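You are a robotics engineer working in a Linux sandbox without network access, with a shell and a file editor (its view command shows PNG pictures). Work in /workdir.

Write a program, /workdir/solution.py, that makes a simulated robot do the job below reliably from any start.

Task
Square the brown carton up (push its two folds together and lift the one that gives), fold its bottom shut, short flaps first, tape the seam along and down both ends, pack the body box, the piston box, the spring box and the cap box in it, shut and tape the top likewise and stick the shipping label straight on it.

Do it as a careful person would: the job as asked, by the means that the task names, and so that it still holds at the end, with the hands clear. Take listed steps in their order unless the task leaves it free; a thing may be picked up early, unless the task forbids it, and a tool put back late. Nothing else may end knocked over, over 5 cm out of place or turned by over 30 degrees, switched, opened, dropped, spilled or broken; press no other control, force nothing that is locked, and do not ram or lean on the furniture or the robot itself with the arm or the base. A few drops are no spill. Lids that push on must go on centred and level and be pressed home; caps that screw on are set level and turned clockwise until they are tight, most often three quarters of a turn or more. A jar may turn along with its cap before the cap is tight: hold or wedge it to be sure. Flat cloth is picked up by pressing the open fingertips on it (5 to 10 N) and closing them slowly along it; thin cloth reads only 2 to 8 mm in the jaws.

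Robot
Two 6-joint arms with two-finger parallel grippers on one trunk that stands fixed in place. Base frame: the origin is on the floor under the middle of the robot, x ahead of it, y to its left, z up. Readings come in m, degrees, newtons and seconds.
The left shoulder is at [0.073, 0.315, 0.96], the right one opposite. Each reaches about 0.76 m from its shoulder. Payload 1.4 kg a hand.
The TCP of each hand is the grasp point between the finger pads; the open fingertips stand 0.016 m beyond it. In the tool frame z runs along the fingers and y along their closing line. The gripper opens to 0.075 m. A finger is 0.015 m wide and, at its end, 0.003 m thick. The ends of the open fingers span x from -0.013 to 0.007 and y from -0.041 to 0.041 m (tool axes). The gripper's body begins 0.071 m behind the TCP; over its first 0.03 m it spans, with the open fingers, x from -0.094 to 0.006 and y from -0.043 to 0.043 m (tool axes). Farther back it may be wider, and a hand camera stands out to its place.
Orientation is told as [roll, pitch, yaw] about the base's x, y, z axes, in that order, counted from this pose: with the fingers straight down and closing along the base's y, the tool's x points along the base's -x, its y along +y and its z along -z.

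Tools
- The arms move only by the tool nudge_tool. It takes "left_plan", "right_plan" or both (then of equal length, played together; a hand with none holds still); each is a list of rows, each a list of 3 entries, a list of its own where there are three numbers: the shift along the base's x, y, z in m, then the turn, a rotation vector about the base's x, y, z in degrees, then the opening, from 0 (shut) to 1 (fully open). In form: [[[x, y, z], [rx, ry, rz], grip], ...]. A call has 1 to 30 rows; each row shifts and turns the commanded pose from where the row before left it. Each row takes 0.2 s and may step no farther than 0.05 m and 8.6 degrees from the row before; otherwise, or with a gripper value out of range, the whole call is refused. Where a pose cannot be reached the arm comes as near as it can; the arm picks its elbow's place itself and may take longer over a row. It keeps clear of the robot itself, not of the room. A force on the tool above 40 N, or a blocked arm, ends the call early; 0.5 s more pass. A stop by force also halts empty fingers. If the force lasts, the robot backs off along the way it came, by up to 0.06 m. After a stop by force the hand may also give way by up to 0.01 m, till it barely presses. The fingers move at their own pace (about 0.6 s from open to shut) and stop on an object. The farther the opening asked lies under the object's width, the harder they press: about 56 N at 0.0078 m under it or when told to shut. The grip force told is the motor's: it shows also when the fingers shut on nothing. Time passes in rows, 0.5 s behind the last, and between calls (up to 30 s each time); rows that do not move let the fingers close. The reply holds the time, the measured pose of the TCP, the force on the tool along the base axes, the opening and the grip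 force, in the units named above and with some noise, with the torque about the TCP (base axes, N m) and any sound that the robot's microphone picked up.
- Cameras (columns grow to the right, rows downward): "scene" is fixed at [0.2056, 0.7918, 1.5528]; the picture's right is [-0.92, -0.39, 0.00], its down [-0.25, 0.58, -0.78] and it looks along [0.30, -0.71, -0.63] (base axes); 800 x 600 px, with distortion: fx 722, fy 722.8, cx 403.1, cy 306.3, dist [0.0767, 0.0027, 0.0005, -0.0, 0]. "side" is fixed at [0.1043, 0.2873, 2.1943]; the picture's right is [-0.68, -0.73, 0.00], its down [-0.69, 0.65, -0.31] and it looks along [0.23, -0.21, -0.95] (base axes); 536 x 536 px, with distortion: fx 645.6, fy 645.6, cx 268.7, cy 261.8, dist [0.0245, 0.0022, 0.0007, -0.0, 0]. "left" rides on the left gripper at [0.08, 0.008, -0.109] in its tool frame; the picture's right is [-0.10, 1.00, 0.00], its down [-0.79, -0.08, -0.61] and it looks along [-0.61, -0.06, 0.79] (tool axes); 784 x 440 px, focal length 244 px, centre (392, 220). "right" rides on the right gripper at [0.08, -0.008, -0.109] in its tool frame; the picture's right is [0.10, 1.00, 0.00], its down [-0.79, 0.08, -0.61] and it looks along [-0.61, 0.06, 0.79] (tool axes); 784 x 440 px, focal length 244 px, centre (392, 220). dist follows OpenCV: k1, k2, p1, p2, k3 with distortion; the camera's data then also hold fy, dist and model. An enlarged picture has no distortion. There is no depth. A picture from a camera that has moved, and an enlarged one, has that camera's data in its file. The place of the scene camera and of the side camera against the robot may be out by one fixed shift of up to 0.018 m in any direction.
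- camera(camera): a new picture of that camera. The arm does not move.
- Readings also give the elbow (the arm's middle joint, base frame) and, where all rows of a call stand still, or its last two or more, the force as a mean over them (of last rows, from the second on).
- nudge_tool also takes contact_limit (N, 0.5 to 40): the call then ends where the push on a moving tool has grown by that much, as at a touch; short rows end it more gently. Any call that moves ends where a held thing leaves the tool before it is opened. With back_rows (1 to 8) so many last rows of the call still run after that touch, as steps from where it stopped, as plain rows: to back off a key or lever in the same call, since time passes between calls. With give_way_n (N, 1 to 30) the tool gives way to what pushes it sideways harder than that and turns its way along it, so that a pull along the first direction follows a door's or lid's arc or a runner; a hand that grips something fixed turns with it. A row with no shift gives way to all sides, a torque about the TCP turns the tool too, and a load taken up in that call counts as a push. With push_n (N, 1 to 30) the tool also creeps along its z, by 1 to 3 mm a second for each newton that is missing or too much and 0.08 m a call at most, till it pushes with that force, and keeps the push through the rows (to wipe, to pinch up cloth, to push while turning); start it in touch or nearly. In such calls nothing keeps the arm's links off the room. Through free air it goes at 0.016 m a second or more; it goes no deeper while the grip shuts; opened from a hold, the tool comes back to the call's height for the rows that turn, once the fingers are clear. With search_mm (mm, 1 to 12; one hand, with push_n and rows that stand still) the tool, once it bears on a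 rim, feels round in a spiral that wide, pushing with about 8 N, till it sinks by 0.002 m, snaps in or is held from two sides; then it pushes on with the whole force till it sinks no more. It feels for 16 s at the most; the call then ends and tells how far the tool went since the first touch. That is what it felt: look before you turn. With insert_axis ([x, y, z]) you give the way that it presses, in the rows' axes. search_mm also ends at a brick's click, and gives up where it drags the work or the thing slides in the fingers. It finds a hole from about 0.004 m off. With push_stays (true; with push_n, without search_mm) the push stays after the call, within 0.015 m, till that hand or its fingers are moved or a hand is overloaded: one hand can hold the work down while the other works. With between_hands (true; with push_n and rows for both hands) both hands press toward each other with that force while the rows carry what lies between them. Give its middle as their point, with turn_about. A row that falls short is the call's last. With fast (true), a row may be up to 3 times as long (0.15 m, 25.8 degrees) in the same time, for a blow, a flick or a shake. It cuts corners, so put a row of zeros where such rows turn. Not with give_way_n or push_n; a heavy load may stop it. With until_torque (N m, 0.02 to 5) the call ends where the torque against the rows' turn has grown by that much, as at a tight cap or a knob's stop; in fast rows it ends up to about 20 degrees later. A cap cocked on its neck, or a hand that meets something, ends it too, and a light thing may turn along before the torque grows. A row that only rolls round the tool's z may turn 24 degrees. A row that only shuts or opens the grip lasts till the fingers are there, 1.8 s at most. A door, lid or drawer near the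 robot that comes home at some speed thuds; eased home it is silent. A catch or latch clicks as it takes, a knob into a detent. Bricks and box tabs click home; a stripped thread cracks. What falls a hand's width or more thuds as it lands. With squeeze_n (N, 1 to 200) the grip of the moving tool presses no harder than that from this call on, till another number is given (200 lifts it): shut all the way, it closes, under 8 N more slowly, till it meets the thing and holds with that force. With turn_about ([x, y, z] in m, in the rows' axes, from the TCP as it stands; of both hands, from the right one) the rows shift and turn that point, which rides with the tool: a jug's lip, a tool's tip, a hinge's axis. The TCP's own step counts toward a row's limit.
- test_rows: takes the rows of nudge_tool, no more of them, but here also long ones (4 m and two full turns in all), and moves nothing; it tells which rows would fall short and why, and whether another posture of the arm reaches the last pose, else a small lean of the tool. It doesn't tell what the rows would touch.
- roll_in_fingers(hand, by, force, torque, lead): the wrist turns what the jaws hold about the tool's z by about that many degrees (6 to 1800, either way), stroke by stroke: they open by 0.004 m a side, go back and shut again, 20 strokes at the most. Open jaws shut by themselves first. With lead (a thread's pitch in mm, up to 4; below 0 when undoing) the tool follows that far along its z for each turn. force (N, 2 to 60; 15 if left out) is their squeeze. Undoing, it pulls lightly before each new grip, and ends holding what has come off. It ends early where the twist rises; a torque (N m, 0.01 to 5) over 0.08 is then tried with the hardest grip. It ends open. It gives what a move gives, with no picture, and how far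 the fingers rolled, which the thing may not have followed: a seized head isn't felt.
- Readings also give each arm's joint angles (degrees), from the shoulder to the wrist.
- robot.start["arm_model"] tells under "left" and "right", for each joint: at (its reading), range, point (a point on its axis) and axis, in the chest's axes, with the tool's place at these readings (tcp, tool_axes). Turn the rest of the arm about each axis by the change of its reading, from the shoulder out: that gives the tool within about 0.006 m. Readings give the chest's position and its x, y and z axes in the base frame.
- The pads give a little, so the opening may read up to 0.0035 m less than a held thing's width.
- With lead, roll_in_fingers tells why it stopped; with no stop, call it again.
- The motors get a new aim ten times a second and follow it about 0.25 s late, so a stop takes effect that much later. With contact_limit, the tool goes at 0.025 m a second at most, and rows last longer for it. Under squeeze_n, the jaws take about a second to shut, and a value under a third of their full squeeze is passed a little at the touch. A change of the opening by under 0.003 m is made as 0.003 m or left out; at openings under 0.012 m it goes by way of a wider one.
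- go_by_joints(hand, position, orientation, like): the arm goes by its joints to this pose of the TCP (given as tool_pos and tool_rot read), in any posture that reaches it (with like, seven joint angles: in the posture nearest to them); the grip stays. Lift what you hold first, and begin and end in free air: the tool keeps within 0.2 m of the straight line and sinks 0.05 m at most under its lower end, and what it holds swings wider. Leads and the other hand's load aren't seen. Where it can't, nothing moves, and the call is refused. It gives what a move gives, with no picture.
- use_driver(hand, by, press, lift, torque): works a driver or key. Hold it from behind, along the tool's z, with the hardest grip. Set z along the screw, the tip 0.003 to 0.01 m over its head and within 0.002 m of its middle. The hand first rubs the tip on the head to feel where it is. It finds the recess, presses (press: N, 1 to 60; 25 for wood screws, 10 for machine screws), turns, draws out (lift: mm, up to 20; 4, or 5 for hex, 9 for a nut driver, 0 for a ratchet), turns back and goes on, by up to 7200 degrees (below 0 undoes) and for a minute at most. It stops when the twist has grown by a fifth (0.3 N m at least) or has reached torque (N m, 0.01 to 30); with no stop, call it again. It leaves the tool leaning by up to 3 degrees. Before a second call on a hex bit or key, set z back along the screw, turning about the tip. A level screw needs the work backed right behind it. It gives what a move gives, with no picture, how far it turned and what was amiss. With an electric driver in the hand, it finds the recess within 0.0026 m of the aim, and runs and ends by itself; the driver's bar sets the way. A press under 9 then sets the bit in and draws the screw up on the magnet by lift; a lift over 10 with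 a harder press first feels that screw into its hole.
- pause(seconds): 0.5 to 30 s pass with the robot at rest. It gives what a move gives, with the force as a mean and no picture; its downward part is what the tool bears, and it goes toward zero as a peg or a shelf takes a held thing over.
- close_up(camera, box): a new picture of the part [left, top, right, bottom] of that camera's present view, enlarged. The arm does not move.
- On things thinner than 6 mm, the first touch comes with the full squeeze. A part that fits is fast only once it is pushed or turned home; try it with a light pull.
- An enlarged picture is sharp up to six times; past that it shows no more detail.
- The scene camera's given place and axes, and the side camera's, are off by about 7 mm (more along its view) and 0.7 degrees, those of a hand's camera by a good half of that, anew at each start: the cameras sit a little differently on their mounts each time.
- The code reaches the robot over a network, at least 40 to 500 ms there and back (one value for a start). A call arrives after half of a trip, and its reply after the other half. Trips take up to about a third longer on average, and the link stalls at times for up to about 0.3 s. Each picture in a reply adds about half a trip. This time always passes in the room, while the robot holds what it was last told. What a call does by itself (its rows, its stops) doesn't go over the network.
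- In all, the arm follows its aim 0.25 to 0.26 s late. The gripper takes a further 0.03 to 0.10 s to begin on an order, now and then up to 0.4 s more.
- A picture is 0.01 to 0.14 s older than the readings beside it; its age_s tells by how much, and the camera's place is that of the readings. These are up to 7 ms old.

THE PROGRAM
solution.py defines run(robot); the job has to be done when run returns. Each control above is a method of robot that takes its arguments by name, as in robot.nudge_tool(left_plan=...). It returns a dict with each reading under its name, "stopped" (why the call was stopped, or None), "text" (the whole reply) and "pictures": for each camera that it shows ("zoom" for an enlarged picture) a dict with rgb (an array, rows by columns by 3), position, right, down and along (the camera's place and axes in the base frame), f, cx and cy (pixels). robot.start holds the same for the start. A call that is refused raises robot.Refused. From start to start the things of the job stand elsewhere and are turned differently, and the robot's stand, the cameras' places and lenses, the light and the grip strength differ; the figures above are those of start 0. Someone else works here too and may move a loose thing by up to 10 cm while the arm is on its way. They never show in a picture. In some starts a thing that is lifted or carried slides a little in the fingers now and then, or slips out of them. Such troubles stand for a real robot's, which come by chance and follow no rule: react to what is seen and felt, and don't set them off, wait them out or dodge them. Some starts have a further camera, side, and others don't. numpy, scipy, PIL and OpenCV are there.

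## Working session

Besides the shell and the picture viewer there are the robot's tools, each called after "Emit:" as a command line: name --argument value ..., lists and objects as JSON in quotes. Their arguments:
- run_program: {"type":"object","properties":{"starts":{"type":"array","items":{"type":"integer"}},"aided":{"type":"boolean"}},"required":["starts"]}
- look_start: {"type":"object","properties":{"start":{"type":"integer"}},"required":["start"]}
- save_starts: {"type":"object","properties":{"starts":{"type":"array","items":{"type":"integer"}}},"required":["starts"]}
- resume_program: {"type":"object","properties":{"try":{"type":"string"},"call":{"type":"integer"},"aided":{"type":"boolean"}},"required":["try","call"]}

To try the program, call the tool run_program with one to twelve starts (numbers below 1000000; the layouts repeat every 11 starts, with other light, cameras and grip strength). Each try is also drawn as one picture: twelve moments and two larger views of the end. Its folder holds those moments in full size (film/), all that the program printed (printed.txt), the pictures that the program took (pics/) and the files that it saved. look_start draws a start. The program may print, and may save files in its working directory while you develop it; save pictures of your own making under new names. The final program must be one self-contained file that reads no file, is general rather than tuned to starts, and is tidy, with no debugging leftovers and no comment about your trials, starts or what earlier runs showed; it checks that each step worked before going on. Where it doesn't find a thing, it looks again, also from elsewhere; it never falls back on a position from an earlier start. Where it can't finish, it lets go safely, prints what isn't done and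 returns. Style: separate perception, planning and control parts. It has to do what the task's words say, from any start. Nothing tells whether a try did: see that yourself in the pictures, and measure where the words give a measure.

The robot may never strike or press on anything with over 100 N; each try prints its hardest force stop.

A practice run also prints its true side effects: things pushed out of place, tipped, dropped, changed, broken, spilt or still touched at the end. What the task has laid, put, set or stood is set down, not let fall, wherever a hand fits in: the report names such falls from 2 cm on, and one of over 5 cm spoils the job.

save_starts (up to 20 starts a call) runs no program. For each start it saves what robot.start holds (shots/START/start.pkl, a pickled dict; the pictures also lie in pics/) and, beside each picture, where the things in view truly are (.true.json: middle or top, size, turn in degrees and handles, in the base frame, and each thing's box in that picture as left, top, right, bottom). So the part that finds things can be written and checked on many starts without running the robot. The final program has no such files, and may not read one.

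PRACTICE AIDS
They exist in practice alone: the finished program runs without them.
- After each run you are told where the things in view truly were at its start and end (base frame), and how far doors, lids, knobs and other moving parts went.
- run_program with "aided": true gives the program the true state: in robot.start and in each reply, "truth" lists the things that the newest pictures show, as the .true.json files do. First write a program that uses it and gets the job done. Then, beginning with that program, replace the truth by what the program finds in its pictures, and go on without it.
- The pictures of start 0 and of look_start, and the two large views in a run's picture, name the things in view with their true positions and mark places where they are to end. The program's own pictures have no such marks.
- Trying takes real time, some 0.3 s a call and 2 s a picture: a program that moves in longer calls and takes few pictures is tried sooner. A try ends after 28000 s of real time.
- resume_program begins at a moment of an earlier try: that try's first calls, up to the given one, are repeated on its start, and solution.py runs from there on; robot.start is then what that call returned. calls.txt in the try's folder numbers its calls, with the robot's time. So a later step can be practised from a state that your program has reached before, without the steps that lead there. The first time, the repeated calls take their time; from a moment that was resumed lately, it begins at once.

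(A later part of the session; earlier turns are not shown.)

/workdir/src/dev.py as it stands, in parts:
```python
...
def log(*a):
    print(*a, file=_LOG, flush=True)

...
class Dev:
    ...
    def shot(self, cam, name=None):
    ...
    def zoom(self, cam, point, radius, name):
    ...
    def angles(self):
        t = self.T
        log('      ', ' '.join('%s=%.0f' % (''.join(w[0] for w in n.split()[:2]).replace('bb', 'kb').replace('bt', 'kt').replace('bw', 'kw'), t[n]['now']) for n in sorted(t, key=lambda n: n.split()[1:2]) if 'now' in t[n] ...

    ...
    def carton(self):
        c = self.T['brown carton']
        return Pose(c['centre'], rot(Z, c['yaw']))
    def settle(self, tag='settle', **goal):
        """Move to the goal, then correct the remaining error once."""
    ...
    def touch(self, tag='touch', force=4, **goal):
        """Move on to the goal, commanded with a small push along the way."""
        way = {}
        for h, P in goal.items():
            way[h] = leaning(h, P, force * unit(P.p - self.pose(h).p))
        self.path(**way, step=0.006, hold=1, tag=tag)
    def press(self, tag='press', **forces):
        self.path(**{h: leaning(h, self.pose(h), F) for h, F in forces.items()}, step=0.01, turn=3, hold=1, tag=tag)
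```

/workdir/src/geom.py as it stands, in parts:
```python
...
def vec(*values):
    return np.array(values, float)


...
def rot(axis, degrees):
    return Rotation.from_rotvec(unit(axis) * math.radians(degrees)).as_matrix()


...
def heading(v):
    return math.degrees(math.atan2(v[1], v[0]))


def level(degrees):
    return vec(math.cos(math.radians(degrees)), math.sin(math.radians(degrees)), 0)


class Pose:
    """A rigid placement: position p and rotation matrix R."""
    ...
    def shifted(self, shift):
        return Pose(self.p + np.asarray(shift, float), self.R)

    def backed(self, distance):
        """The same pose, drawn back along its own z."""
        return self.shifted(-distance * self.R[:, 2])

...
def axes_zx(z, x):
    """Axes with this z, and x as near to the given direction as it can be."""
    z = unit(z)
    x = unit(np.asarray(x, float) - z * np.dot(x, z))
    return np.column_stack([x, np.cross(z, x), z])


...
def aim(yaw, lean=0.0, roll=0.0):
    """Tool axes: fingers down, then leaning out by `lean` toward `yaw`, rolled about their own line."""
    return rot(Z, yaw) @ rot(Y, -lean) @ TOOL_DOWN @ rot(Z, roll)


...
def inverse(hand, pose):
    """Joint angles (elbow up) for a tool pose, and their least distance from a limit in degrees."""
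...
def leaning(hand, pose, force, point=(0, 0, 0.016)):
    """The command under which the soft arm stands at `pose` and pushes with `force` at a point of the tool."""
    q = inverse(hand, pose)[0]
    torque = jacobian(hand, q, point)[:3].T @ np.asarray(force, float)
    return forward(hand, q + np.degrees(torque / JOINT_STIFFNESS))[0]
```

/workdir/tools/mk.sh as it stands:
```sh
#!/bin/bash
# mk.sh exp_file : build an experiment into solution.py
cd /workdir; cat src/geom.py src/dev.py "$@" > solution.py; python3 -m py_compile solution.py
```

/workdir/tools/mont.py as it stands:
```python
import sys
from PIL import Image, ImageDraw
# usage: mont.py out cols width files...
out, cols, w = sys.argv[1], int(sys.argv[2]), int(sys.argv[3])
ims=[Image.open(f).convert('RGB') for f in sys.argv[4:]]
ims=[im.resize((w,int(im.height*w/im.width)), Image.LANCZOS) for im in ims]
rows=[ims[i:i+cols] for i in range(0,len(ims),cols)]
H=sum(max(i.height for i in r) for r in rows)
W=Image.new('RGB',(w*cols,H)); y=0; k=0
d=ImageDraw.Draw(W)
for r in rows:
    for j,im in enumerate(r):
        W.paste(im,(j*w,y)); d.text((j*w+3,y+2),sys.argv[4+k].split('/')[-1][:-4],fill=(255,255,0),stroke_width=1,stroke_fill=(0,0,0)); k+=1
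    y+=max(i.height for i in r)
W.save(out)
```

```bash
cd /workdir && cat > tmp/gs.py <<'EOF'
import sys; sys.path.insert(0,'src')
from geom import *
np.set_printoptions(precision=0,suppress=True,linewidth=150)
ROLLER=vec(0.142,-0.052,0)
def grasp(lam,gx=-0.06,flip=1):
    l=math.radians(lam)
    z=vec(math.sin(l),0,-math.cos(l)); x=-flip*vec(math.cos(l),0,math.sin(l))
    return Pose((gx,-0.015,0),axes_zx(z,x))
def gun(p,s,beta):
    # roller centre p, travel s, beta: 0 upright, negative = handle leans toward travel
    xg=-Z; yg=-s; R=np.column_stack([xg,yg,np.cross(xg,yg)])
    R=R@rot(Z,-beta)
    return Pose(p-R@ROLLER,R)
def path(c,psi,zt,bA=0):
    s=level(psi); h=0.109+0.011
    P=lambda a,z:vec(c[0],c[1],zt+z)+a*s
    return [gun(P(-h,-0.05),s,bA),gun(P(-h,0.011),s,bA),gun(P(0,0.011),s,-45),gun(P(h,0.011),s,-60),gun(P(h,-0.05),s,-65),gun(P(h,-0.05),s,-30)]
if __name__=='__main__':
  g=gun(vec(0,0,0),X,-60); print(g*vec(-0.093,-0.015,0)*1000)
  for zt in (0.84,0.916):
   for lam in (25,45):
    for c in [(0.38,0.0),(0.38,0.12),(0.46,-0.06),(0.46,0.04),(0.46,0.14),(0.54,0.05)]:
        out=[]
        for psi in range(-180,180,15):
            m=min(inverse('right',G*grasp(lam))[1] for G in path(c,psi,zt))
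            if m>-8: out.append('%d:%.0f'%(psi,m))
        print(zt,lam,c,' '.join(out))
EOF
python3 tmp/gs.py
```

```text
[185.   0. 150.]
0.84 25 (0.38, 0.0) 
0.84 25 (0.38, 0.12) 
0.84 25 (0.46, -0.06) 
0.84 25 (0.46, 0.04) 
0.84 25 (0.46, 0.14) 
0.84 25 (0.54, 0.05) 
0.84 45 (0.38, 0.0) 
0.84 45 (0.38, 0.12) 
0.84 45 (0.46, -0.06) 
0.84 45 (0.46, 0.04) 
0.84 45 (0.46, 0.14) 
0.84 45 (0.54, 0.05) 
0.916 25 (0.38, 0.0) 
0.916 25 (0.38, 0.12) 
0.916 25 (0.46, -0.06) 
0.916 25 (0.46, 0.04) 
0.916 25 (0.46, 0.14) 
0.916 25 (0.54, 0.05) 
0.916 45 (0.38, 0.0) 
0.916 45 (0.38, 0.12) 
0.916 45 (0.46, -0.06) 
0.916 45 (0.46, 0.04) 
0.916 45 (0.46, 0.14) 
0.916 45 (0.54, 0.05) 
```

```bash
cd /workdir && cat > tmp/gs2.py <<'EOF'
exec(open('tmp/gs.py').read().split("if __name__")[0])
for psi in (180,150,120,90,0,-30,30,-90):
    print(psi)
    for G in path((0.46,0.04),psi,0.84):
        T=G*grasp(45); q,m=inverse('right',T); print('   ',T.p*1000,T.R[:,2]*100,q,round(m))
EOF
python3 tmp/gs2.py
```

```text
180
    [617.  40. 992.] [  0.  71. -71.] [ 19.  71.  14.  77.  48. 116.] -109
    [ 617.   40. 1053.] [  0.  71. -71.] [ 19.  65.  14.  83.  48. 116.] -149
    [ 343.   40. 1020.] [ 50.  71. -50.] [ 41.  -4. 133.  -7.  78. 118.] 0
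    [184.  40. 984.] [ 61.  71. -35.] [ 76. -21. 161. -28. 115. 122.] -4
    [173.  40. 909.] [ 64.  71. -30.] [ 80.  12. 170. -72. 120. 119.] -1
    [271.  40. 983.] [ 35.  71. -61.] [ 49. -10. 141.  -2.  78. 132.] -14
150
    [596. -38. 992.] [ 35.  61. -71.] [ 16.  39.  71.  34.  61. 146.] -28
    [ 596.  -38. 1053.] [ 35.  61. -71.] [ 16.  39.  56.  49.  61. 146.] -28
    [ 359.   98. 1020.] [ 79.  36. -50.] [ 60.   7. 119.  -1. 120. 145.] -27
    [221. 178. 984.] [ 88.  31. -35.] [ 87.  21. 112.   1. 150. 153.] -35
    [211. 184. 909.] [ 91.  29. -30.] [ 89.  34. 116. -16. 154. 149.] -31
    [296. 134. 983.] [ 66.  44. -61.] [ 69.  11. 119.   4. 117. 165.] -47
120
    [539. -96. 992.] [ 61.  35. -71.] [ 20.  14. 110.  12.  83. 173.] -55
    [ 539.  -96. 1053.] [ 61.  35. -71.] [ 20.  11.  99.  26.  83. 173.] -55
    [ 402.  141. 1020.] [ 86.  -8. -50.] [  67.   35.   75.   41.  145. -178.] -60
    [322. 279. 984.] [ 92. -18. -35.] [  80.   76.   14.   94.  159. -154.] -113
    [316. 289. 909.] [ 93. -20. -30.] [  81.   84.   14.   93.  162. -150.] -124
    [366. 204. 983.] [ 79.   5. -61.] [  72.   46.   63.   46.  137. -162.] -44
90
    [ 460. -117.  992.] [ 71.  -0. -71.] [  36.    2.  122.   17.  115. -153.] -35
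    [ 460. -117. 1053.] [ 71.  -0. -71.] [  36.   -1.  111.   31.  115. -153.] -35
    [ 460.  157. 1020.] [ 71. -50. -50.] [  64.   72.   14.  110.  149. -126.] -161
    [460. 316. 984.] [ 71. -61. -35.] [  70.   81.   14.  129.  151. -111.] -512
    [460. 327. 909.] [ 71. -64. -30.] [  70.   88.   14.  129.  152. -107.] -538
    [460. 229. 983.] [ 71. -35. -61.] [  66.   74.   14.   96.  142. -125.] -211
0
    [303.  40. 992.] [  0. -71. -71.] [ 64.  73.  14. 135. 108. -19.] -150
    [ 303.   40. 1053.] [  0. -71. -71.] [ 64.  68.  14. 140. 108. -19.] -187
    [ 577.   40. 1020.] [-50. -71. -50.] [ 40.  79.  14. 147. 103. -62.] -608
    [736.  40. 984.] [-61. -71. -35.] [ 33.  84.  14. 150. 105. -74.] -963
    [747.  40. 909.] [-64. -71. -30.] [ 33.  90.  14. 149. 105. -76.] -989
    [649.  40. 983.] [-35. -71. -61.] [ 38.  80.  14. 136. 110. -56.] -688
-30
    [324. 119. 992.] [-35. -61. -71.] [ 58.  76.  14. 135.  91.  -1.] -337
    [ 324.  119. 1053.] [-35. -61. -71.] [ 58.  71.  14. 140.  91.  -1.] -374
    [ 561.  -18. 1020.] [-79. -36. -50.] [ 31.  79.  14. 148.  84. -52.] -555
    [699. -98. 984.] [-88. -31. -35.] [ 21.  84.  14. 152.  89. -67.] -787
    [ 709. -104.  909.] [-91. -29. -30.] [ 20.  90.  14. 149.  88. -71.] -802
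    [624. -54. 983.] [-66. -44. -61.] [ 28.  80.  14. 139.  95. -43.] -601
30
    [324. -38. 992.] [ 35. -61. -71.] [ 64.  49.  53. 107. 126. -46.] -19
    [ 324.  -38. 1053.] [ 35. -61. -71.] [ 64.  54.  28. 126. 126. -46.] -38
    [ 561.   98. 1020.] [ -8. -86. -50.] [ 49.  78.  14. 143. 120. -74.] -552
    [699. 178. 984.] [-18. -92. -35.] [ 46.  84.  14. 148. 121. -81.] -973
    [709. 184. 909.] [-20. -93. -30.] [ 45.  89.  14. 147. 121. -82.] -1005
    [624. 134. 983.] [  5. -79. -61.] [ 48.  79.  14. 129. 124. -71.] -645
-90
    [460. 197. 992.] [-71.  -0. -71.] [ 42.  77.  14. 126.  62.  33.] -533
    [ 460.  197. 1053.] [-71.  -0. -71.] [ 42.  73.  14. 130.  62.  33.] -571
    [ 460.  -77. 1020.] [-71.  50. -50.] [ 16.  74.  14. 139.  47. -22.] -204
    [ 460. -236.  984.] [-71.  61. -35.] [ -1.  80.  14. 150.  53. -51.] -155
    [ 460. -247.  909.] [-71.  64. -30.] [ -3.  89.  14. 145.  53. -58.] -145
    [ 460. -149.  983.] [-71.  35. -61.] [ 11.  76.  14. 136.  61. -14.] -168
```

```bash
cd /workdir && ls runs/*/*.png | grep -v film.png | tr '\n' ' '; cat > tmp/gs3.py <<'EOF'
exec(open('tmp/gs.py').read().split("if __name__")[0])
def path2(c,psi,zt,bB):
    s=level(psi); h=0.109+0.011
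    P=lambda a,z:vec(c[0],c[1],zt+z)+a*s
    return [gun(P(-h,-0.05),s,0),gun(P(-h,0.011),s,0),gun(P(0,0.011),s,bB/2),gun(P(h,0.011),s,bB),gun(P(h,-0.05),s,bB)]
for hand,flip,lams in (('right',1,(25,45,60)),('right',-1,(-30,0,25)),):
  for bB in (-10,-55):
   for lam in lams:
    for c in [(0.38,0.0),(0.38,0.12),(0.46,-0.06),(0.46,0.06),(0.54,0.05)]:
        out=[]
        for psi in range(-180,180,15):
            m=min(inverse(hand,G*grasp(lam,flip=flip))[1] for zt in (0.84,0.916) for G in path2(c,psi,zt,bB))
            if m>-8: out.append('%d:%.0f'%(psi,m))
        if out: print(hand,flip,bB,lam,c,' '.join(out))
EOF
python3 tmp/gs3.py
```

```text
runs/002_start0/board.png runs/002_start0/board_a.png runs/002_start0/board_b.png runs/002_start0/board_c.png runs/002_start0/carton_top.png runs/002_start0/feeder.png runs/002_start0/feeder_top.png runs/002_start0/gun.png runs/002_start0/gun_top.png runs/003_start7/g1.png runs/003_start7/g2.png runs/003_start7/g3.png runs/003_start7/g4.png runs/003_start7/g5.png runs/003_start7/g6.png runs/003_start7/gun1.png runs/003_start7/gun2.png runs/003_start7/hand_closed.png runs/003_start7/r0.png runs/003_start7/r1.png runs/003_start7/r2.png runs/003_start7/r3.png runs/004_start6/a0.png runs/004_start6/a1.png runs/004_start6/a2.png runs/004_start6/a3.png runs/004_start6/a4.png runs/004_start6/a5.png runs/005_start6/a1.png runs/005_start6/a2.png runs/005_start6/a3.png runs/005_start6/a4.png runs/005_start6/a5.png runs/005_start7/a1.png runs/005_start7/a2.png runs/005_start7/a3.png runs/005_start7/a4.png runs/005_start7/a5.png runs/006_start6/a0.png runs/006_start6/a1.png runs/006_start6/a2.png runs/006_start6/a3.png runs/006_start6/a4.png runs/006_start6/b0.png runs/006_start6/b1.png runs/006_start6/b2.png runs/006_start6/b3.png runs/007_start6/a0.png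 runs/007_start6/a1.png runs/008_start6/a2.png runs/008_start6/a3.png runs/008_start6/a4.png runs/008_start6/a5.png runs/008_start6/a9.png runs/009_start6/a0.png runs/009_start6/a1.png runs/009_start6/a2.png runs/009_start6/a3.png runs/009_start6/a4.png runs/010_start5/a0.png runs/010_start5/a1.png runs/010_start5/a2.png runs/010_start5/a3.png runs/010_start5/a4.png runs/011_start5/a0.png runs/011_start5/a2.png runs/011_start5/a3.png runs/011_start5/a4.png right -1 -10 0 (0.38, 0.0) -180:14 -165:2 75:5 90:12 105:15 120:24 135:27 150:21 165:17
right -1 -10 0 (0.38, 0.12) -180:25 105:27 120:28 135:31 150:31 165:29
right -1 -10 0 (0.46, -0.06) -180:3 60:4 75:17 90:20 105:26 120:29 135:27 150:23 165:17
right -1 -10 0 (0.46, 0.06) 90:24 105:28 120:31 135:33 150:30 165:29
right -1 -10 0 (0.54, 0.05) 105:33 120:38 135:37 150:20
right -1 -10 25 (0.38, 0.0) 105:34 120:46 135:53 150:43 165:18
right -1 -10 25 (0.38, 0.12) 135:37 150:34
right -1 -10 25 (0.46, -0.06) 90:11 105:45 120:61 135:45 150:8
right -1 -10 25 (0.46, 0.06) 120:23 135:37
right -1 -55 -30 (0.54, 0.05) 135:-5
right -1 -55 0 (0.38, 0.0) 105:15 120:24 135:18 150:6 165:-7
right -1 -55 0 (0.38, 0.12) -180:-1 135:31 150:23 165:10
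right -1 -55 0 (0.46, -0.06) 90:3 105:26 120:24 135:11 150:-1
right -1 -55 0 (0.46, 0.06) 120:31 135:28 150:15 165:3
right -1 -55 0 (0.54, 0.05) 120:32 135:30 150:16
right -1 -55 25 (0.38, 0.0) 135:23 150:32 165:18
right -1 -55 25 (0.38, 0.12) 150:33
right -1 -55 25 (0.46, -0.06) 120:24 135:33 150:8
right -1 -55 25 (0.46, 0.06) 135:31
```

```bash
cd /workdir && python3 tools/mont.py tmp/m.png 3 520 runs/002_start0/gun.png runs/002_start0/gun_top.png runs/003_start7/gun1.png runs/003_start7/g1.png runs/003_start7/g2.png runs/003_start7/g3.png runs/003_start7/g4.png runs/003_start7/g5.png runs/003_start7/g6.png
```

```text
(no output)
```

View /workdir/tmp/m.png

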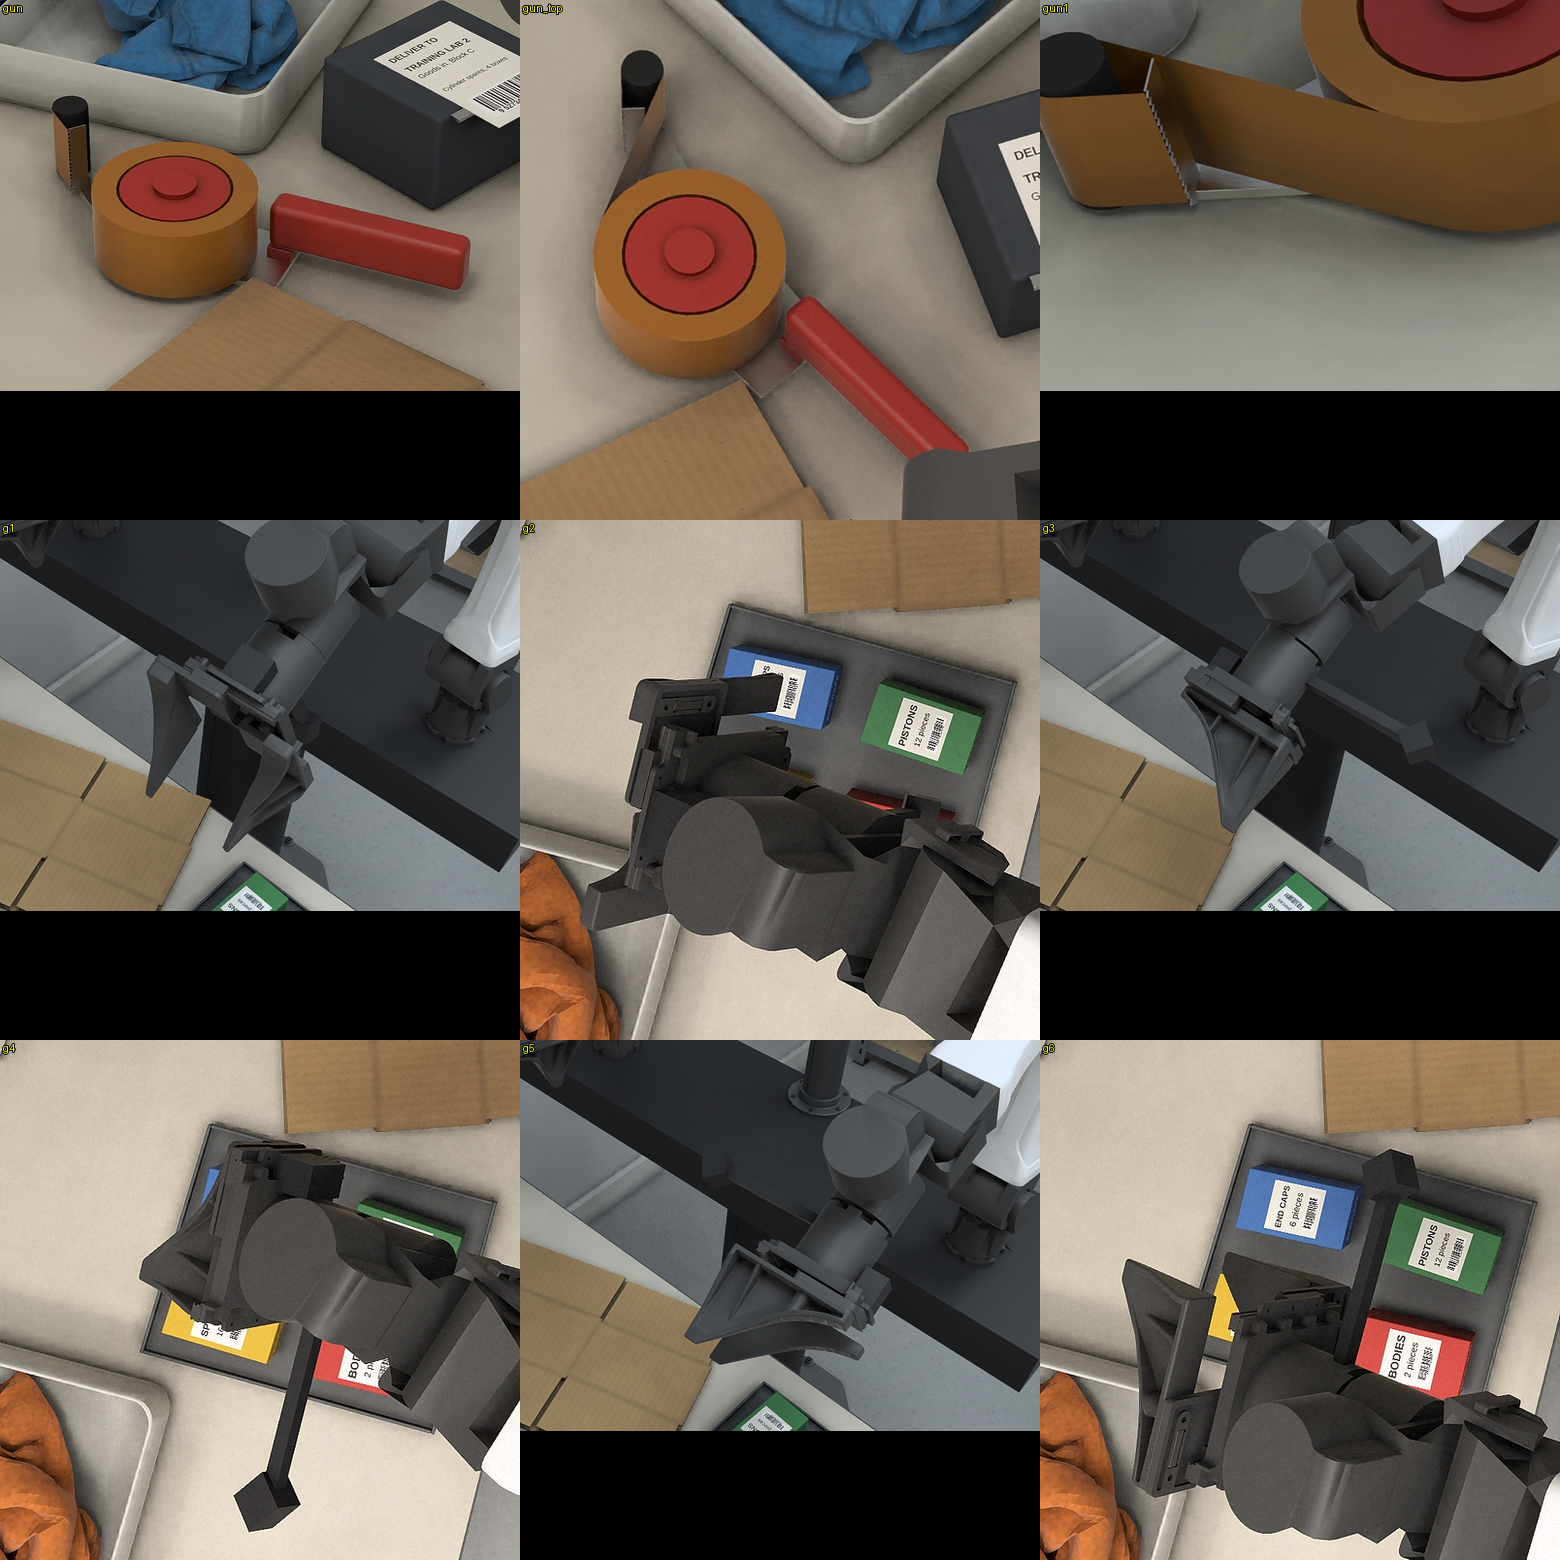

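```bash
cd /workdir
python3 - <<'EOF'
import pickle
K={}
for n in range(20):
    s=pickle.load(open(f'shots/{n}/start.pkl','rb'))
    K[n]=[round(float(v),4) for v in list(s['pictures']['scene']['position'])+list(s['left_tool_pos'])]
open('src/keys.py','w').write('''
_KEYS = %r
def which(robot):
    k = np.r_[robot.start['pictures']['scene']['position'], robot.start['left_tool_pos']]
    return min(_KEYS, key=lambda n: np.linalg.norm(k - _KEYS[n]))
''' % K)
EOF
sed -i 's#src/dev.py#src/dev.py src/keys.py#' tools/mk.sh
cat > exp/e7.py <<'EOF'
ROLLER=vec(0.142,-0.052,0)
def grasp(lam,gx=-0.06,flip=1):
    l=math.radians(lam)
    return Pose((gx,-0.015,0),axes_zx(vec(math.sin(l),0,-math.cos(l)),-flip*vec(math.cos(l),0,math.sin(l))))
def gun(p,s,beta):
    R=np.column_stack([-Z,-s,np.cross(Z,s)])@rot(Z,-beta)
    return Pose(p-R@ROLLER,R)

def wedge(d, single):
    C = d.carton()
    ex, ey = C.R[:,0], C.R[:,1]
    def tip(p, R): return Pose(C * p, R).backed(0.016)
    RL = aim(-30, 30)
    RR = rot(ex, 58) @ aim(heading(ey)+90, 0)
    up = RR[:,1] * np.sign(RR[2,1])
    g0 = 0.35 if single else 0
    def low(p, g): return tip(p, RR).shifted(up*(0.0375*g+0.003))
    d.path(left=tip(vec(-0.09,0.0,0.1),RL), right=low(vec(0.085,-0.145,0.1),g0), lg=0, rg=g0)
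    d.path(left=tip(vec(-0.09,0.0,0.02),RL), right=low(vec(0.085,-0.145,0.02),g0), hold=1)
    d.touch(left=tip(vec(-0.09,0.0,0.006),RL), right=low(vec(0.085,-0.145,-0.004),g0))
    d.press(left=-12*Z)
    d.angles()
    for y in (-0.125,-0.115,-0.105,-0.095,-0.085):
        d.path(right=leaning('right',low(vec(0.085,y,0.001),g0), 3*ey), step=0.005, hold=2); d.angles()
        if y in (-0.125,-0.105): d.zoom('scene', C*vec(0.085,-0.11,0.02), 0.06, 'a%d'%(-1000*y))
    for g in ((0.5,1) if single else (0.2,0.4,0.7,1)):
        d.path(right=leaning('right',low(vec(0.085,-0.095,0.001),g), 3*ey-2*Z), rg=g, step=0.005, hold=3); d.angles()
    d.zoom('scene', C*vec(0.085,-0.05,0.03), 0.15, 'b0')
    if single:
        for z in (0.02,0.04,0.06,0.08):
            d.path(right=leaning('right',low(vec(0.085,-0.09,z),1), 2*Z), step=0.005, hold=3); d.angles()
    d.path(right=leaning('right',low(vec(0.085,-0.095,0.001),0), 3*ey-2*Z), rg=0, step=0.005, hold=3); d.angles()
    d.path(right=low(vec(0.085,-0.16,0.02),0), hold=3); d.angles()
    d.zoom('scene', C*vec(0.085,-0.05,0.03), 0.15, 'b1')

def tape(d):
    C = d.carton()
    ex, ey = C.R[:,0], C.R[:,1]
    t = d.T['red tape gun']; G = Pose(t['centre'], rot(Z, t['yaw']))
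    H = grasp(35, -0.062)
    T = G*H
    RL = aim(-30, 20)
    def tip(p, R): return Pose(C * p, R).backed(0.016)
    d.path(right=T.shifted(0.1*Z), left=tip(vec(0.02,0.02,0.1),RL), lg=0.6)
    d.settle(right=T.shifted(0.04*Z))
    d.path(right=d.cmd['right'].shifted(-0.043*Z), left=tip(vec(0.02,0.02,0.02),RL), step=0.015, hold=2)
    d.path(rg=0, hold=4)
    d.shot('right','g0')
    log(d.T['red tape gun'])
    d.path(right=T.shifted(0.1*Z), step=0.015, hold=4)
    d.shot('right','g1'); d.zoom('side', T.p, 0.2, 'g2'); log(d.T['red tape gun'])
    d.touch(left=tip(vec(0.02,0.02,0.006),RL)); d.press(left=-12*Z)
    s = -X
    p0 = C*vec(0.17,0.11,0.022)
    at = lambda a, z, b=-55: gun(p0+a*s+z*Z, s, b)*H
    d.path(right=at(0,0.08), hold=2); d.zoom('scene', p0+0.08*Z, 0.17, 'g3'); log(d.T['red tape gun'])
    for z in (0.03,0.0,-0.03):
        d.path(right=at(0,z), step=0.01, hold=2); log(d.T['red tape gun'])
    d.zoom('scene', p0+0.03*Z, 0.08, 'g4')
    for a in (0.04,0.08,0.12):
        d.path(right=at(a,-0.03), step=0.008, hold=2); log(d.T['red tape gun']); d.angles()
    d.zoom('scene', p0+0.03*Z+0.05*s, 0.1, 'g5'); d.shot('right','g6')
    d.path(right=at(0.12,0.06), step=0.008, hold=2)
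    d.zoom('scene', p0+0.03*Z+0.05*s, 0.1, 'g7'); d.shot('left','g8')
    log(sorted(d.T))

def run(robot):
    import os
    d = Dev(robot)
    n = which(robot); log(n, os.getcwd())
    if n == 5: wedge(d, False)
    if n == 16: wedge(d, True)
    if n == 7: tape(d)
EOF
tools/mk.sh exp/e7.py && python3 - <<'EOF'
import pickle
for n in (5,16,7,18,8,19):
    s=pickle.load(open(f'/workdir/shots/{n}/start.pkl','rb')); print(n,s['pictures']['scene']['position'])
EOF
```

```text
5 [0.3639 1.1421 1.7744]
16 [0.2775 0.722  1.6784]
7 [0.8378 0.4897 1.5965]
18 [0.6002 0.6339 1.5565]
8 [0.4226 0.9347 1.4274]
19 [0.4613 0.773  1.4734]
```

Emit:
run_program --starts '[5,16,7]' --aided true

```text
start 5: the program ran to its end; ended at 31 s after 19 calls; force stops 0; side effects: carton left is still touched; picture: runs/012_start5/film.png
truly, at the start (base frame, m): brown carton middle [0.545, 0.173, 0.742], turned -88.0 degrees; body box middle [0.437, 0.437, 0.762], turned -88.0 degrees; brown carton inside top [0.503, 0.172, 0.818], turned -88.0 degrees; piston box middle [0.437, 0.349, 0.762], turned -93.0 degrees; spring box middle [0.559, 0.437, 0.762], turned -91.0 degrees; cap box middle [0.559, 0.349, 0.762], turned -87.0 degrees; shipping label middle [0.433, -0.351, 0.815], turned -106.0 degrees; brown carton back bottom flap middle [0.464, 0.021, 0.751], turned to 0.0 degrees (shut 90.0, open 0.0); brown carton right bottom flap middle [0.468, -0.009, 0.744], turned to -0.0 degrees (shut 90.0, open 0.0); brown carton front bottom flap middle [0.459, 0.171, 0.742], turned to 0.0 degrees (shut 90.0, open 0.0); brown carton left bottom flap middle [0.462, 0.201, 0.748], turned to 0.0 degrees (shut 90.0, open 0.0); brown carton back wall middle [0.55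, 0.023, 0.751], turned to 178.0 degrees (shut 90.0, open 0.0); brown carton left wall middle [0.544, 0.203, 0.748], turned to 2.0 degrees (shut 90.0, open 0.0); red tape gun middle [0.538, -0.175, 0.769], turned -2.0 degrees; grey goods tray middle [0.498, 0.393, 0.745], turned -90.0 degrees; brown carton back top flap middle [0.636, 0.026, 0.751], turned to 0.0 degrees (shut 90.0, open 0.0)
truly, at the end (base frame, m): brown carton middle [0.546, 0.173, 0.742], turned -88.0 degrees; body box middle [0.437, 0.437, 0.762], turned -88.0 degrees; brown carton inside top [0.504, 0.172, 0.818], turned -88.0 degrees; piston box middle [0.437, 0.349, 0.762], turned -93.0 degrees; spring box middle [0.559, 0.437, 0.762], turned -91.0 degrees; cap box middle [0.559, 0.349, 0.762], turned -87.0 degrees; shipping label middle [0.433, -0.351, 0.815], turned -106.0 degrees; brown carton left wall middle [0.545, 0.203, 0.748], turned to 2.0 degrees (shut 90.0, open 0.0); brown carton left bottom flap middle [0.463, 0.2, 0.748], turned to 0.0 degrees (shut 90.0, open 0.0); brown carton back bottom flap middle [0.465, 0.02, 0.751], turned to 0.5 degrees (shut 90.0, open 0.0); brown carton left top flap middle [0.627, 0.206, 0.748], turned to 0.0 degrees (shut 90.0, open 0.0); brown carton front bottom flap middle [0.46, 0.17, 0.742], turned to 0.1 degrees (shut 90.0, open 0.0); grey goods tray middle [0.498, 0.393, 0.745], turned -90.0 degrees; brown carton right bottom flap middle [0.47, -0.01, 0.744], turned to -0.1 degrees (shut 90.0, open 0.0); brown carton front top flap middle [0.632, 0.176, 0.742], turned to 0.0 degrees (shut 90.0, open 0.0); brown carton back wall middle [0.551, 0.023, 0.751], turned to 178.0 degrees (shut 90.0, open 0.0)
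truly, parts that move: brown carton back bottom flap turns from 90 (shut) to 0 (open) degrees: 0 at the start, 0 to 0.5 on the way, 0.5 at the end; brown carton right bottom flap turns from 90 (shut) to 0 (open) degrees: -0 at the start, -0.1 to -0 on the way, -0.1 at the end; brown carton front bottom flap turns from 90 (shut) to 0 (open) degrees: 0 at the start, 0 to 0.1 on the way, 0.1 at the end; brown carton left bottom flap turns from 90 (shut) to 0 (open) degrees: 0 at the start, 0 to 0 on the way, 0 at the end; brown carton back wall turns from 90 (shut) to 0 (open) degrees: 178 at the start, 178 to 178 on the way, 178 at the end; brown carton left wall turns from 90 (shut) to 0 (open) degrees: 2 at the start, 2 to 2 on the way, 2 at the end; brown carton back top flap turns from 90 (shut) to 0 (open) degrees: 0 at the start, 0 to 0 on the way, 0 at the end; brown carton left top flap turns from 90 (shut) to 0 (open) degrees: 0 at the start, 0 to 0 on the way, 0 at the end

start 16: the program ran to its end; ended at 42 s after 21 calls; force stops 0; side effects: carton left is still touched; picture: runs/012_start16/film.png
truly, at the start (base frame, m): brown carton middle [0.545, 0.173, 0.742], turned -88.0 degrees; body box middle [0.437, 0.437, 0.762], turned -88.0 degrees; brown carton inside top [0.503, 0.172, 0.818], turned -88.0 degrees; piston box middle [0.437, 0.349, 0.762], turned -93.0 degrees; spring box middle [0.559, 0.437, 0.762], turned -91.0 degrees; cap box middle [0.559, 0.349, 0.762], turned -87.0 degrees; shipping label middle [0.433, -0.351, 0.815], turned -106.0 degrees; brown carton back bottom flap middle [0.464, 0.021, 0.751], turned to 0.0 degrees (shut 90.0, open 0.0); brown carton right bottom flap middle [0.468, -0.009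, 0.744], turned to -0.0 degrees (shut 90.0, open 0.0); brown carton front bottom flap middle [0.459, 0.171, 0.742], turned to 0.0 degrees (shut 90.0, open 0.0); brown carton left bottom flap middle [0.462, 0.201, 0.748], turned to 0.0 degrees (shut 90.0, open 0.0); brown carton back wall middle [0.55, 0.023, 0.751], turned to 178.0 degrees (shut 90.0, open 0.0); brown carton left wall middle [0.544, 0.203, 0.748], turned to 2.0 degrees (shut 90.0, open 0.0); red tape gun middle [0.538, -0.175, 0.769], turned -2.0 degrees; grey goods tray middle [0.498, 0.393, 0.745], turned -90.0 degrees; brown carton back top flap middle [0.636, 0.026, 0.751], turned to 0.0 degrees (shut 90.0, open 0.0)
truly, at the end (base frame, m): brown carton middle [0.544, 0.173, 0.742], turned -89.0 degrees; body box middle [0.437, 0.437, 0.762], turned -88.0 degrees; brown carton inside top [0.502, 0.172, 0.818], turned -89.0 degrees; piston box middle [0.437, 0.349, 0.762], turned -93.0 degrees; spring box middle [0.559, 0.437, 0.762], turned -91.0 degrees; cap box middle [0.559, 0.349, 0.762], turned -87.0 degrees; shipping label middle [0.433, -0.351, 0.815], turned -106.0 degrees; brown carton left wall middle [0.544, 0.203, 0.748], turned to 2.0 degrees (shut 90.0, open 0.0); brown carton left bottom flap middle [0.461, 0.201, 0.748], turned to 0.0 degrees (shut 90.0, open 0.0); brown carton back bottom flap middle [0.461, 0.021, 0.751], turned to 0.5 degrees (shut 90.0, open 0.0); brown carton left top flap middle [0.626, 0.204, 0.748], turned to 0.0 degrees (shut 90.0, open 0.0); brown carton front bottom flap middle [0.458, 0.171, 0.742], turned to 0.1 degrees (shut 90.0, open 0.0); grey goods tray middle [0.498, 0.393, 0.745], turned -90.0 degrees; brown carton right bottom flap middle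 [0.466, -0.009, 0.744], turned to -0.1 degrees (shut 90.0, open 0.0); brown carton front top flap middle [0.631, 0.174, 0.742], turned to 0.0 degrees (shut 90.0, open 0.0); brown carton back wall middle [0.547, 0.023, 0.751], turned to 178.0 degrees (shut 90.0, open 0.0)
truly, parts that move: brown carton back bottom flap turns from 90 (shut) to 0 (open) degrees: 0 at the start, 0 to 0.5 on the way, 0.5 at the end; brown carton right bottom flap turns from 90 (shut) to 0 (open) degrees: -0 at the start, -0.1 to -0 on the way, -0.1 at the end; brown carton front bottom flap turns from 90 (shut) to 0 (open) degrees: 0 at the start, 0 to 0.1 on the way, 0.1 at the end; brown carton left bottom flap turns from 90 (shut) to 0 (open) degrees: 0 at the start, 0 to 0 on the way, 0 at the end; brown carton back wall turns from 90 (shut) to 0 (open) degrees: 178 at the start, 178 to 178 on the way, 178 at the end; brown carton left wall turns from 90 (shut) to 0 (open) degrees: 2 at the start, 2 to 2 on the way, 2 at the end; brown carton back top flap turns from 90 (shut) to 0 (open) degrees: 0 at the start, 0 to 0 on the way, 0 at the end; brown carton left top flap turns from 90 (shut) to 0 (open) degrees: 0 at the start, 0 to 0 on the way, 0 at the end

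start 7: the program crashed; ended at 0 s after 0 calls; force stops 0; side effects: none; picture: runs/012_start7/film.png
truly, at the start (base frame, m): brown carton middle [0.422, 0.057, 0.742], turned -72.0 degrees; body box middle [0.387, 0.341, 0.762], turned -89.0 degrees; brown carton inside top [0.382, 0.043, 0.818], turned -72.0 degrees; piston box middle [0.385, 0.253, 0.762], turned -94.0 degrees; spring box middle [0.509, 0.339, 0.762], turned -92.0 degrees; cap box middle [0.507, 0.251, 0.762], turned -88.0 degrees; shipping label middle [0.429, -0.471, 0.815], turned -83.0 degrees; brown carton front bottom flap middle [0.34, 0.03, 0.742], turned to 0.0 degrees (shut 90.0, open 0.0); brown carton left bottom flap middle [0.335, 0.059, 0.748], turned to 0.0 degrees (shut 90.0, open 0.0); brown carton back bottom flap middle [0.387, -0.113, 0.751], turned to 0.0 degrees (shut 90.0, open 0.0); brown carton left wall middle [0.413, 0.085, 0.748], turned to 2.0 degrees (shut 90.0, open 0.0); brown carton back wall middle [0.469, -0.086, 0.751], turned to 178.0 degrees (shut 90.0, open 0.0); grey goods tray middle [0.447, 0.296, 0.745], turned -91.0 degrees; brown carton left top flap middle [0.491, 0.111, 0.748], turned to 0.0 degrees (shut 90.0, open 0.0); brown carton front top flap middle [0.504, 0.084, 0.742], turned to 0.0 degrees (shut 90.0, open 0.0); brown carton back top flap middle [0.551, -0.059, 0.751], turned to 0.0 degrees (shut 90.0, open 0.0)
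truly, at the end (base frame, m): brown carton middle [0.422, 0.057, 0.742], turned -72.0 degrees; body box middle [0.387, 0.341, 0.762], turned -89.0 degrees; brown carton inside top [0.382, 0.043, 0.818], turned -72.0 degrees; piston box middle [0.385, 0.253, 0.762], turned -94.0 degrees; spring box middle [0.509, 0.339, 0.762], turned -92.0 degrees; cap box middle [0.507, 0.251, 0.762], turned -88.0 degrees; shipping label middle [0.429, -0.471, 0.815], turned -83.0 degrees; brown carton front bottom flap middle [0.34, 0.03, 0.742], turned to 0.0 degrees (shut 90.0, open 0.0); brown carton left bottom flap middle [0.335, 0.059, 0.748], turned to 0.0 degrees (shut 90.0, open 0.0); brown carton back bottom flap middle [0.387, -0.113, 0.751], turned to 0.0 degrees (shut 90.0, open 0.0); brown carton left wall middle [0.413, 0.085, 0.748], turned to 2.0 degrees (shut 90.0, open 0.0); brown carton back wall middle [0.469, -0.086, 0.751], turned to 178.0 degrees (shut 90.0, open 0.0); grey goods tray middle [0.447, 0.296, 0.745], turned -91.0 degrees; brown carton left top flap middle [0.491, 0.111, 0.748], turned to 0.0 degrees (shut 90.0, open 0.0); brown carton front top flap middle [0.504, 0.084, 0.742], turned to 0.0 degrees (shut 90.0, open 0.0); brown carton back top flap middle [0.551, -0.059, 0.751], turned to 0.0 degrees (shut 90.0, open 0.0)
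truly, parts that move: brown carton front bottom flap turns from 90 (shut) to 0 (open) degrees: 0 at the start, 0 to 0 on the way, 0 at the end; brown carton left bottom flap turns from 90 (shut) to 0 (open) degrees: 0 at the start, 0 to 0 on the way, 0 at the end; brown carton back bottom flap turns from 90 (shut) to 0 (open) degrees: 0 at the start, 0 to 0 on the way, 0 at the end; brown carton left wall turns from 90 (shut) to 0 (open) degrees: 2 at the start, 2 to 2 on the way, 2 at the end; brown carton back wall turns from 90 (shut) to 0 (open) degrees: 178 at the start, 178 to 178 on the way, 178 at the end; brown carton left top flap turns from 90 (shut) to 0 (open) degrees: 0 at the start, 0 to 0 on the way, 0 at the end; brown carton front top flap turns from 90 (shut) to 0 (open) degrees: 0 at the start, 0 to 0 on the way, 0 at the end; brown carton back top flap turns from 90 (shut) to 0 (open) degrees: 0 at the start, 0 to 0 on the way, 0 at the end
Traceback (most recent call last):
  File "solution.py", line 409, in run
    if n == 7: tape(d)
               ~~~~^^^
  File "solution.py", line 375, in tape
    t = d.T['red tape gun']; G = Pose(t['centre'], rot(Z, t['yaw']))
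        ~~~^^^^^^^^^^^^^^^^
KeyError: 'red tape gun'
```

```bash
cd /workdir && for s in 5 16; do grep -v '^   .*kb=0 rb' runs/012_start$s/log.txt | cut -c1-150 | tail -22; done; python3 tools/mont.py tmp/m.png 3 440 runs/012_start5/{a125,a105,b0}.png runs/012_start16/{a125,a105,b0}.png
```

```text
1  r t4 391 82 847 | e 0 -1 -6 / -0 1 -0 | F 1 2 -2 | w0
2  l t5 539 268 784 | e 4 1 8 / 0 -1 0 | F 0 -0 0 | w0
2  r t5 392 84 781 | e 1 2 8 / 1 0 -0 | F 1 0 0 | w0
3 touch l t7 528 269 764 | e 16 2 21 / 0 -3 -0 | F -2 1 6 | w0
3 touch r t7 386 76 747 | e 4 2 20 / 0 -2 -1 | F -0 -2 5 | w0
4 press l t9 526 270 762 | e 50 -4 41 / -1 -11 -0 | F 1 -0 11 | w0
5  r t12 414 82 758 | e -5 -0 -3 / -1 1 1 | F -0 -0 0 | w0
       kb=-0 rb=-0 fb=0 lb=0 kt=0 lt=0 ft=0 kw=178 lw=2 | [0.545, 0.173, 0.742] -88.0 0
7  r t14 428 82 764 | e -2 -0 4 / -0 0 -0 | F -0 -1 0 | w0
       kb=-0 rb=-0 fb=0 lb=0 kt=0 lt=0 ft=0 kw=178 lw=2 | [0.547, 0.174, 0.742] -87.0 0
8  r t16 438 83 767 | e -2 -0 6 / -0 -0 -0 | F 0 -1 1 | w0
       kb=-0 rb=-0 fb=0 lb=0 kt=0 lt=0 ft=0 kw=178 lw=2 | [0.547, 0.174, 0.742] -87.0 0
10  r t17 447 83 767 | e -3 -0 6 / -0 -0 -0 | F -1 -1 1 | w0
       kb=-0 rb=-0 fb=0 lb=0 kt=0 lt=0 ft=0 kw=178 lw=2 | [0.547, 0.174, 0.742] -87.0 0
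11  r t19 458 86 769 | e -2 2 7 / 0 -0 -0 | F -1 -2 1 | w0
       kb=-0 rb=-0 fb=0 lb=0 kt=0 lt=0 ft=0 kw=178 lw=2 | [0.547, 0.174, 0.742] -87.0 0
12  r t21 456 87 766 | e 7 7 11 / 2 -2 -1 | F 2 1 1 | w15
13  r t22 460 86 772 | e 6 6 11 / 2 -3 -1 | F 1 2 -0 | w30
14  r t24 465 86 782 | e 6 6 11 / 2 -3 -1 | F 2 1 1 | w52
15  r t26 470 85 792 | e 5 5 12 / 2 -3 -1 | F 1 1 1 | w75
17  r t29 450 80 759 | e 5 1 10 / 0 -1 -0 | F 0 -1 1 | w0
18  r t31 377 80 764 | e 1 -2 -9 / -1 0 0 | F 0 0 -1 | w0
began 10:49:59
16 /workdir/runs/012_start16
1  l t4 530 270 858 | e -5 3 2 / 1 0 0 | F -1 0 -1 | w0
1  r t4 398 82 856 | e -0 -1 -9 / -1 1 0 | F 0 -1 -0 | w26
2  l t5 538 270 783 | e 3 3 7 / 1 -1 0 | F 0 0 0 | w0
2  r t5 400 85 789 | e 2 2 5 / 1 0 0 | F 0 -0 1 | w26
3 touch l t8 527 269 764 | e 15 4 20 / 0 -3 0 | F -2 1 5 | w0
3 touch r t8 394 76 758 | e 5 1 21 / 0 -2 -1 | F -4 -3 8 | w26
4 press l t9 525 271 763 | e 50 -4 41 / -1 -11 -0 | F 3 0 9 | w0
5  r t13 422 82 772 | e -4 0 -0 / -0 1 1 | F -0 -1 1 | w26
7  r t15 434 83 778 | e -2 0 6 / 0 -0 0 | F -0 -1 0 | w26
8  r t16 444 83 778 | e -3 -0 6 / -0 -0 -0 | F -0 -2 1 | w26
10  r t18 455 83 779 | e -2 0 7 / -0 -0 -0 | F -1 -1 1 | w26
11  r t20 466 84 780 | e -1 0 7 / -0 -0 -0 | F -0 -1 1 | w26
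12  r t22 462 84 775 | e 6 4 11 / 1 -2 -0 | F 1 1 1 | w37
13  r t24 471 84 792 | e 6 4 12 / 2 -3 -1 | F -1 -0 2 | w75
15  r t27 469 84 807 | e -1 -4 -12 / -1 0 -0 | F 1 1 -1 | w75
16  r t30 470 86 827 | e 0 -2 -12 / -0 0 -0 | F 0 0 -0 | w75
17  r t32 470 85 846 | e 0 -3 -12 / -0 0 -0 | F 0 -1 -0 | w75
18  r t34 470 84 865 | e -0 -3 -14 / -1 0 -0 | F -0 0 -1 | w75
19  r t41 450 79 759 | e 4 -1 10 / -0 -1 -0 | F -1 -0 0 | w0
20  r t42 377 82 765 | e 1 0 -8 / -1 0 0 | F 0 1 -1 | w0
```

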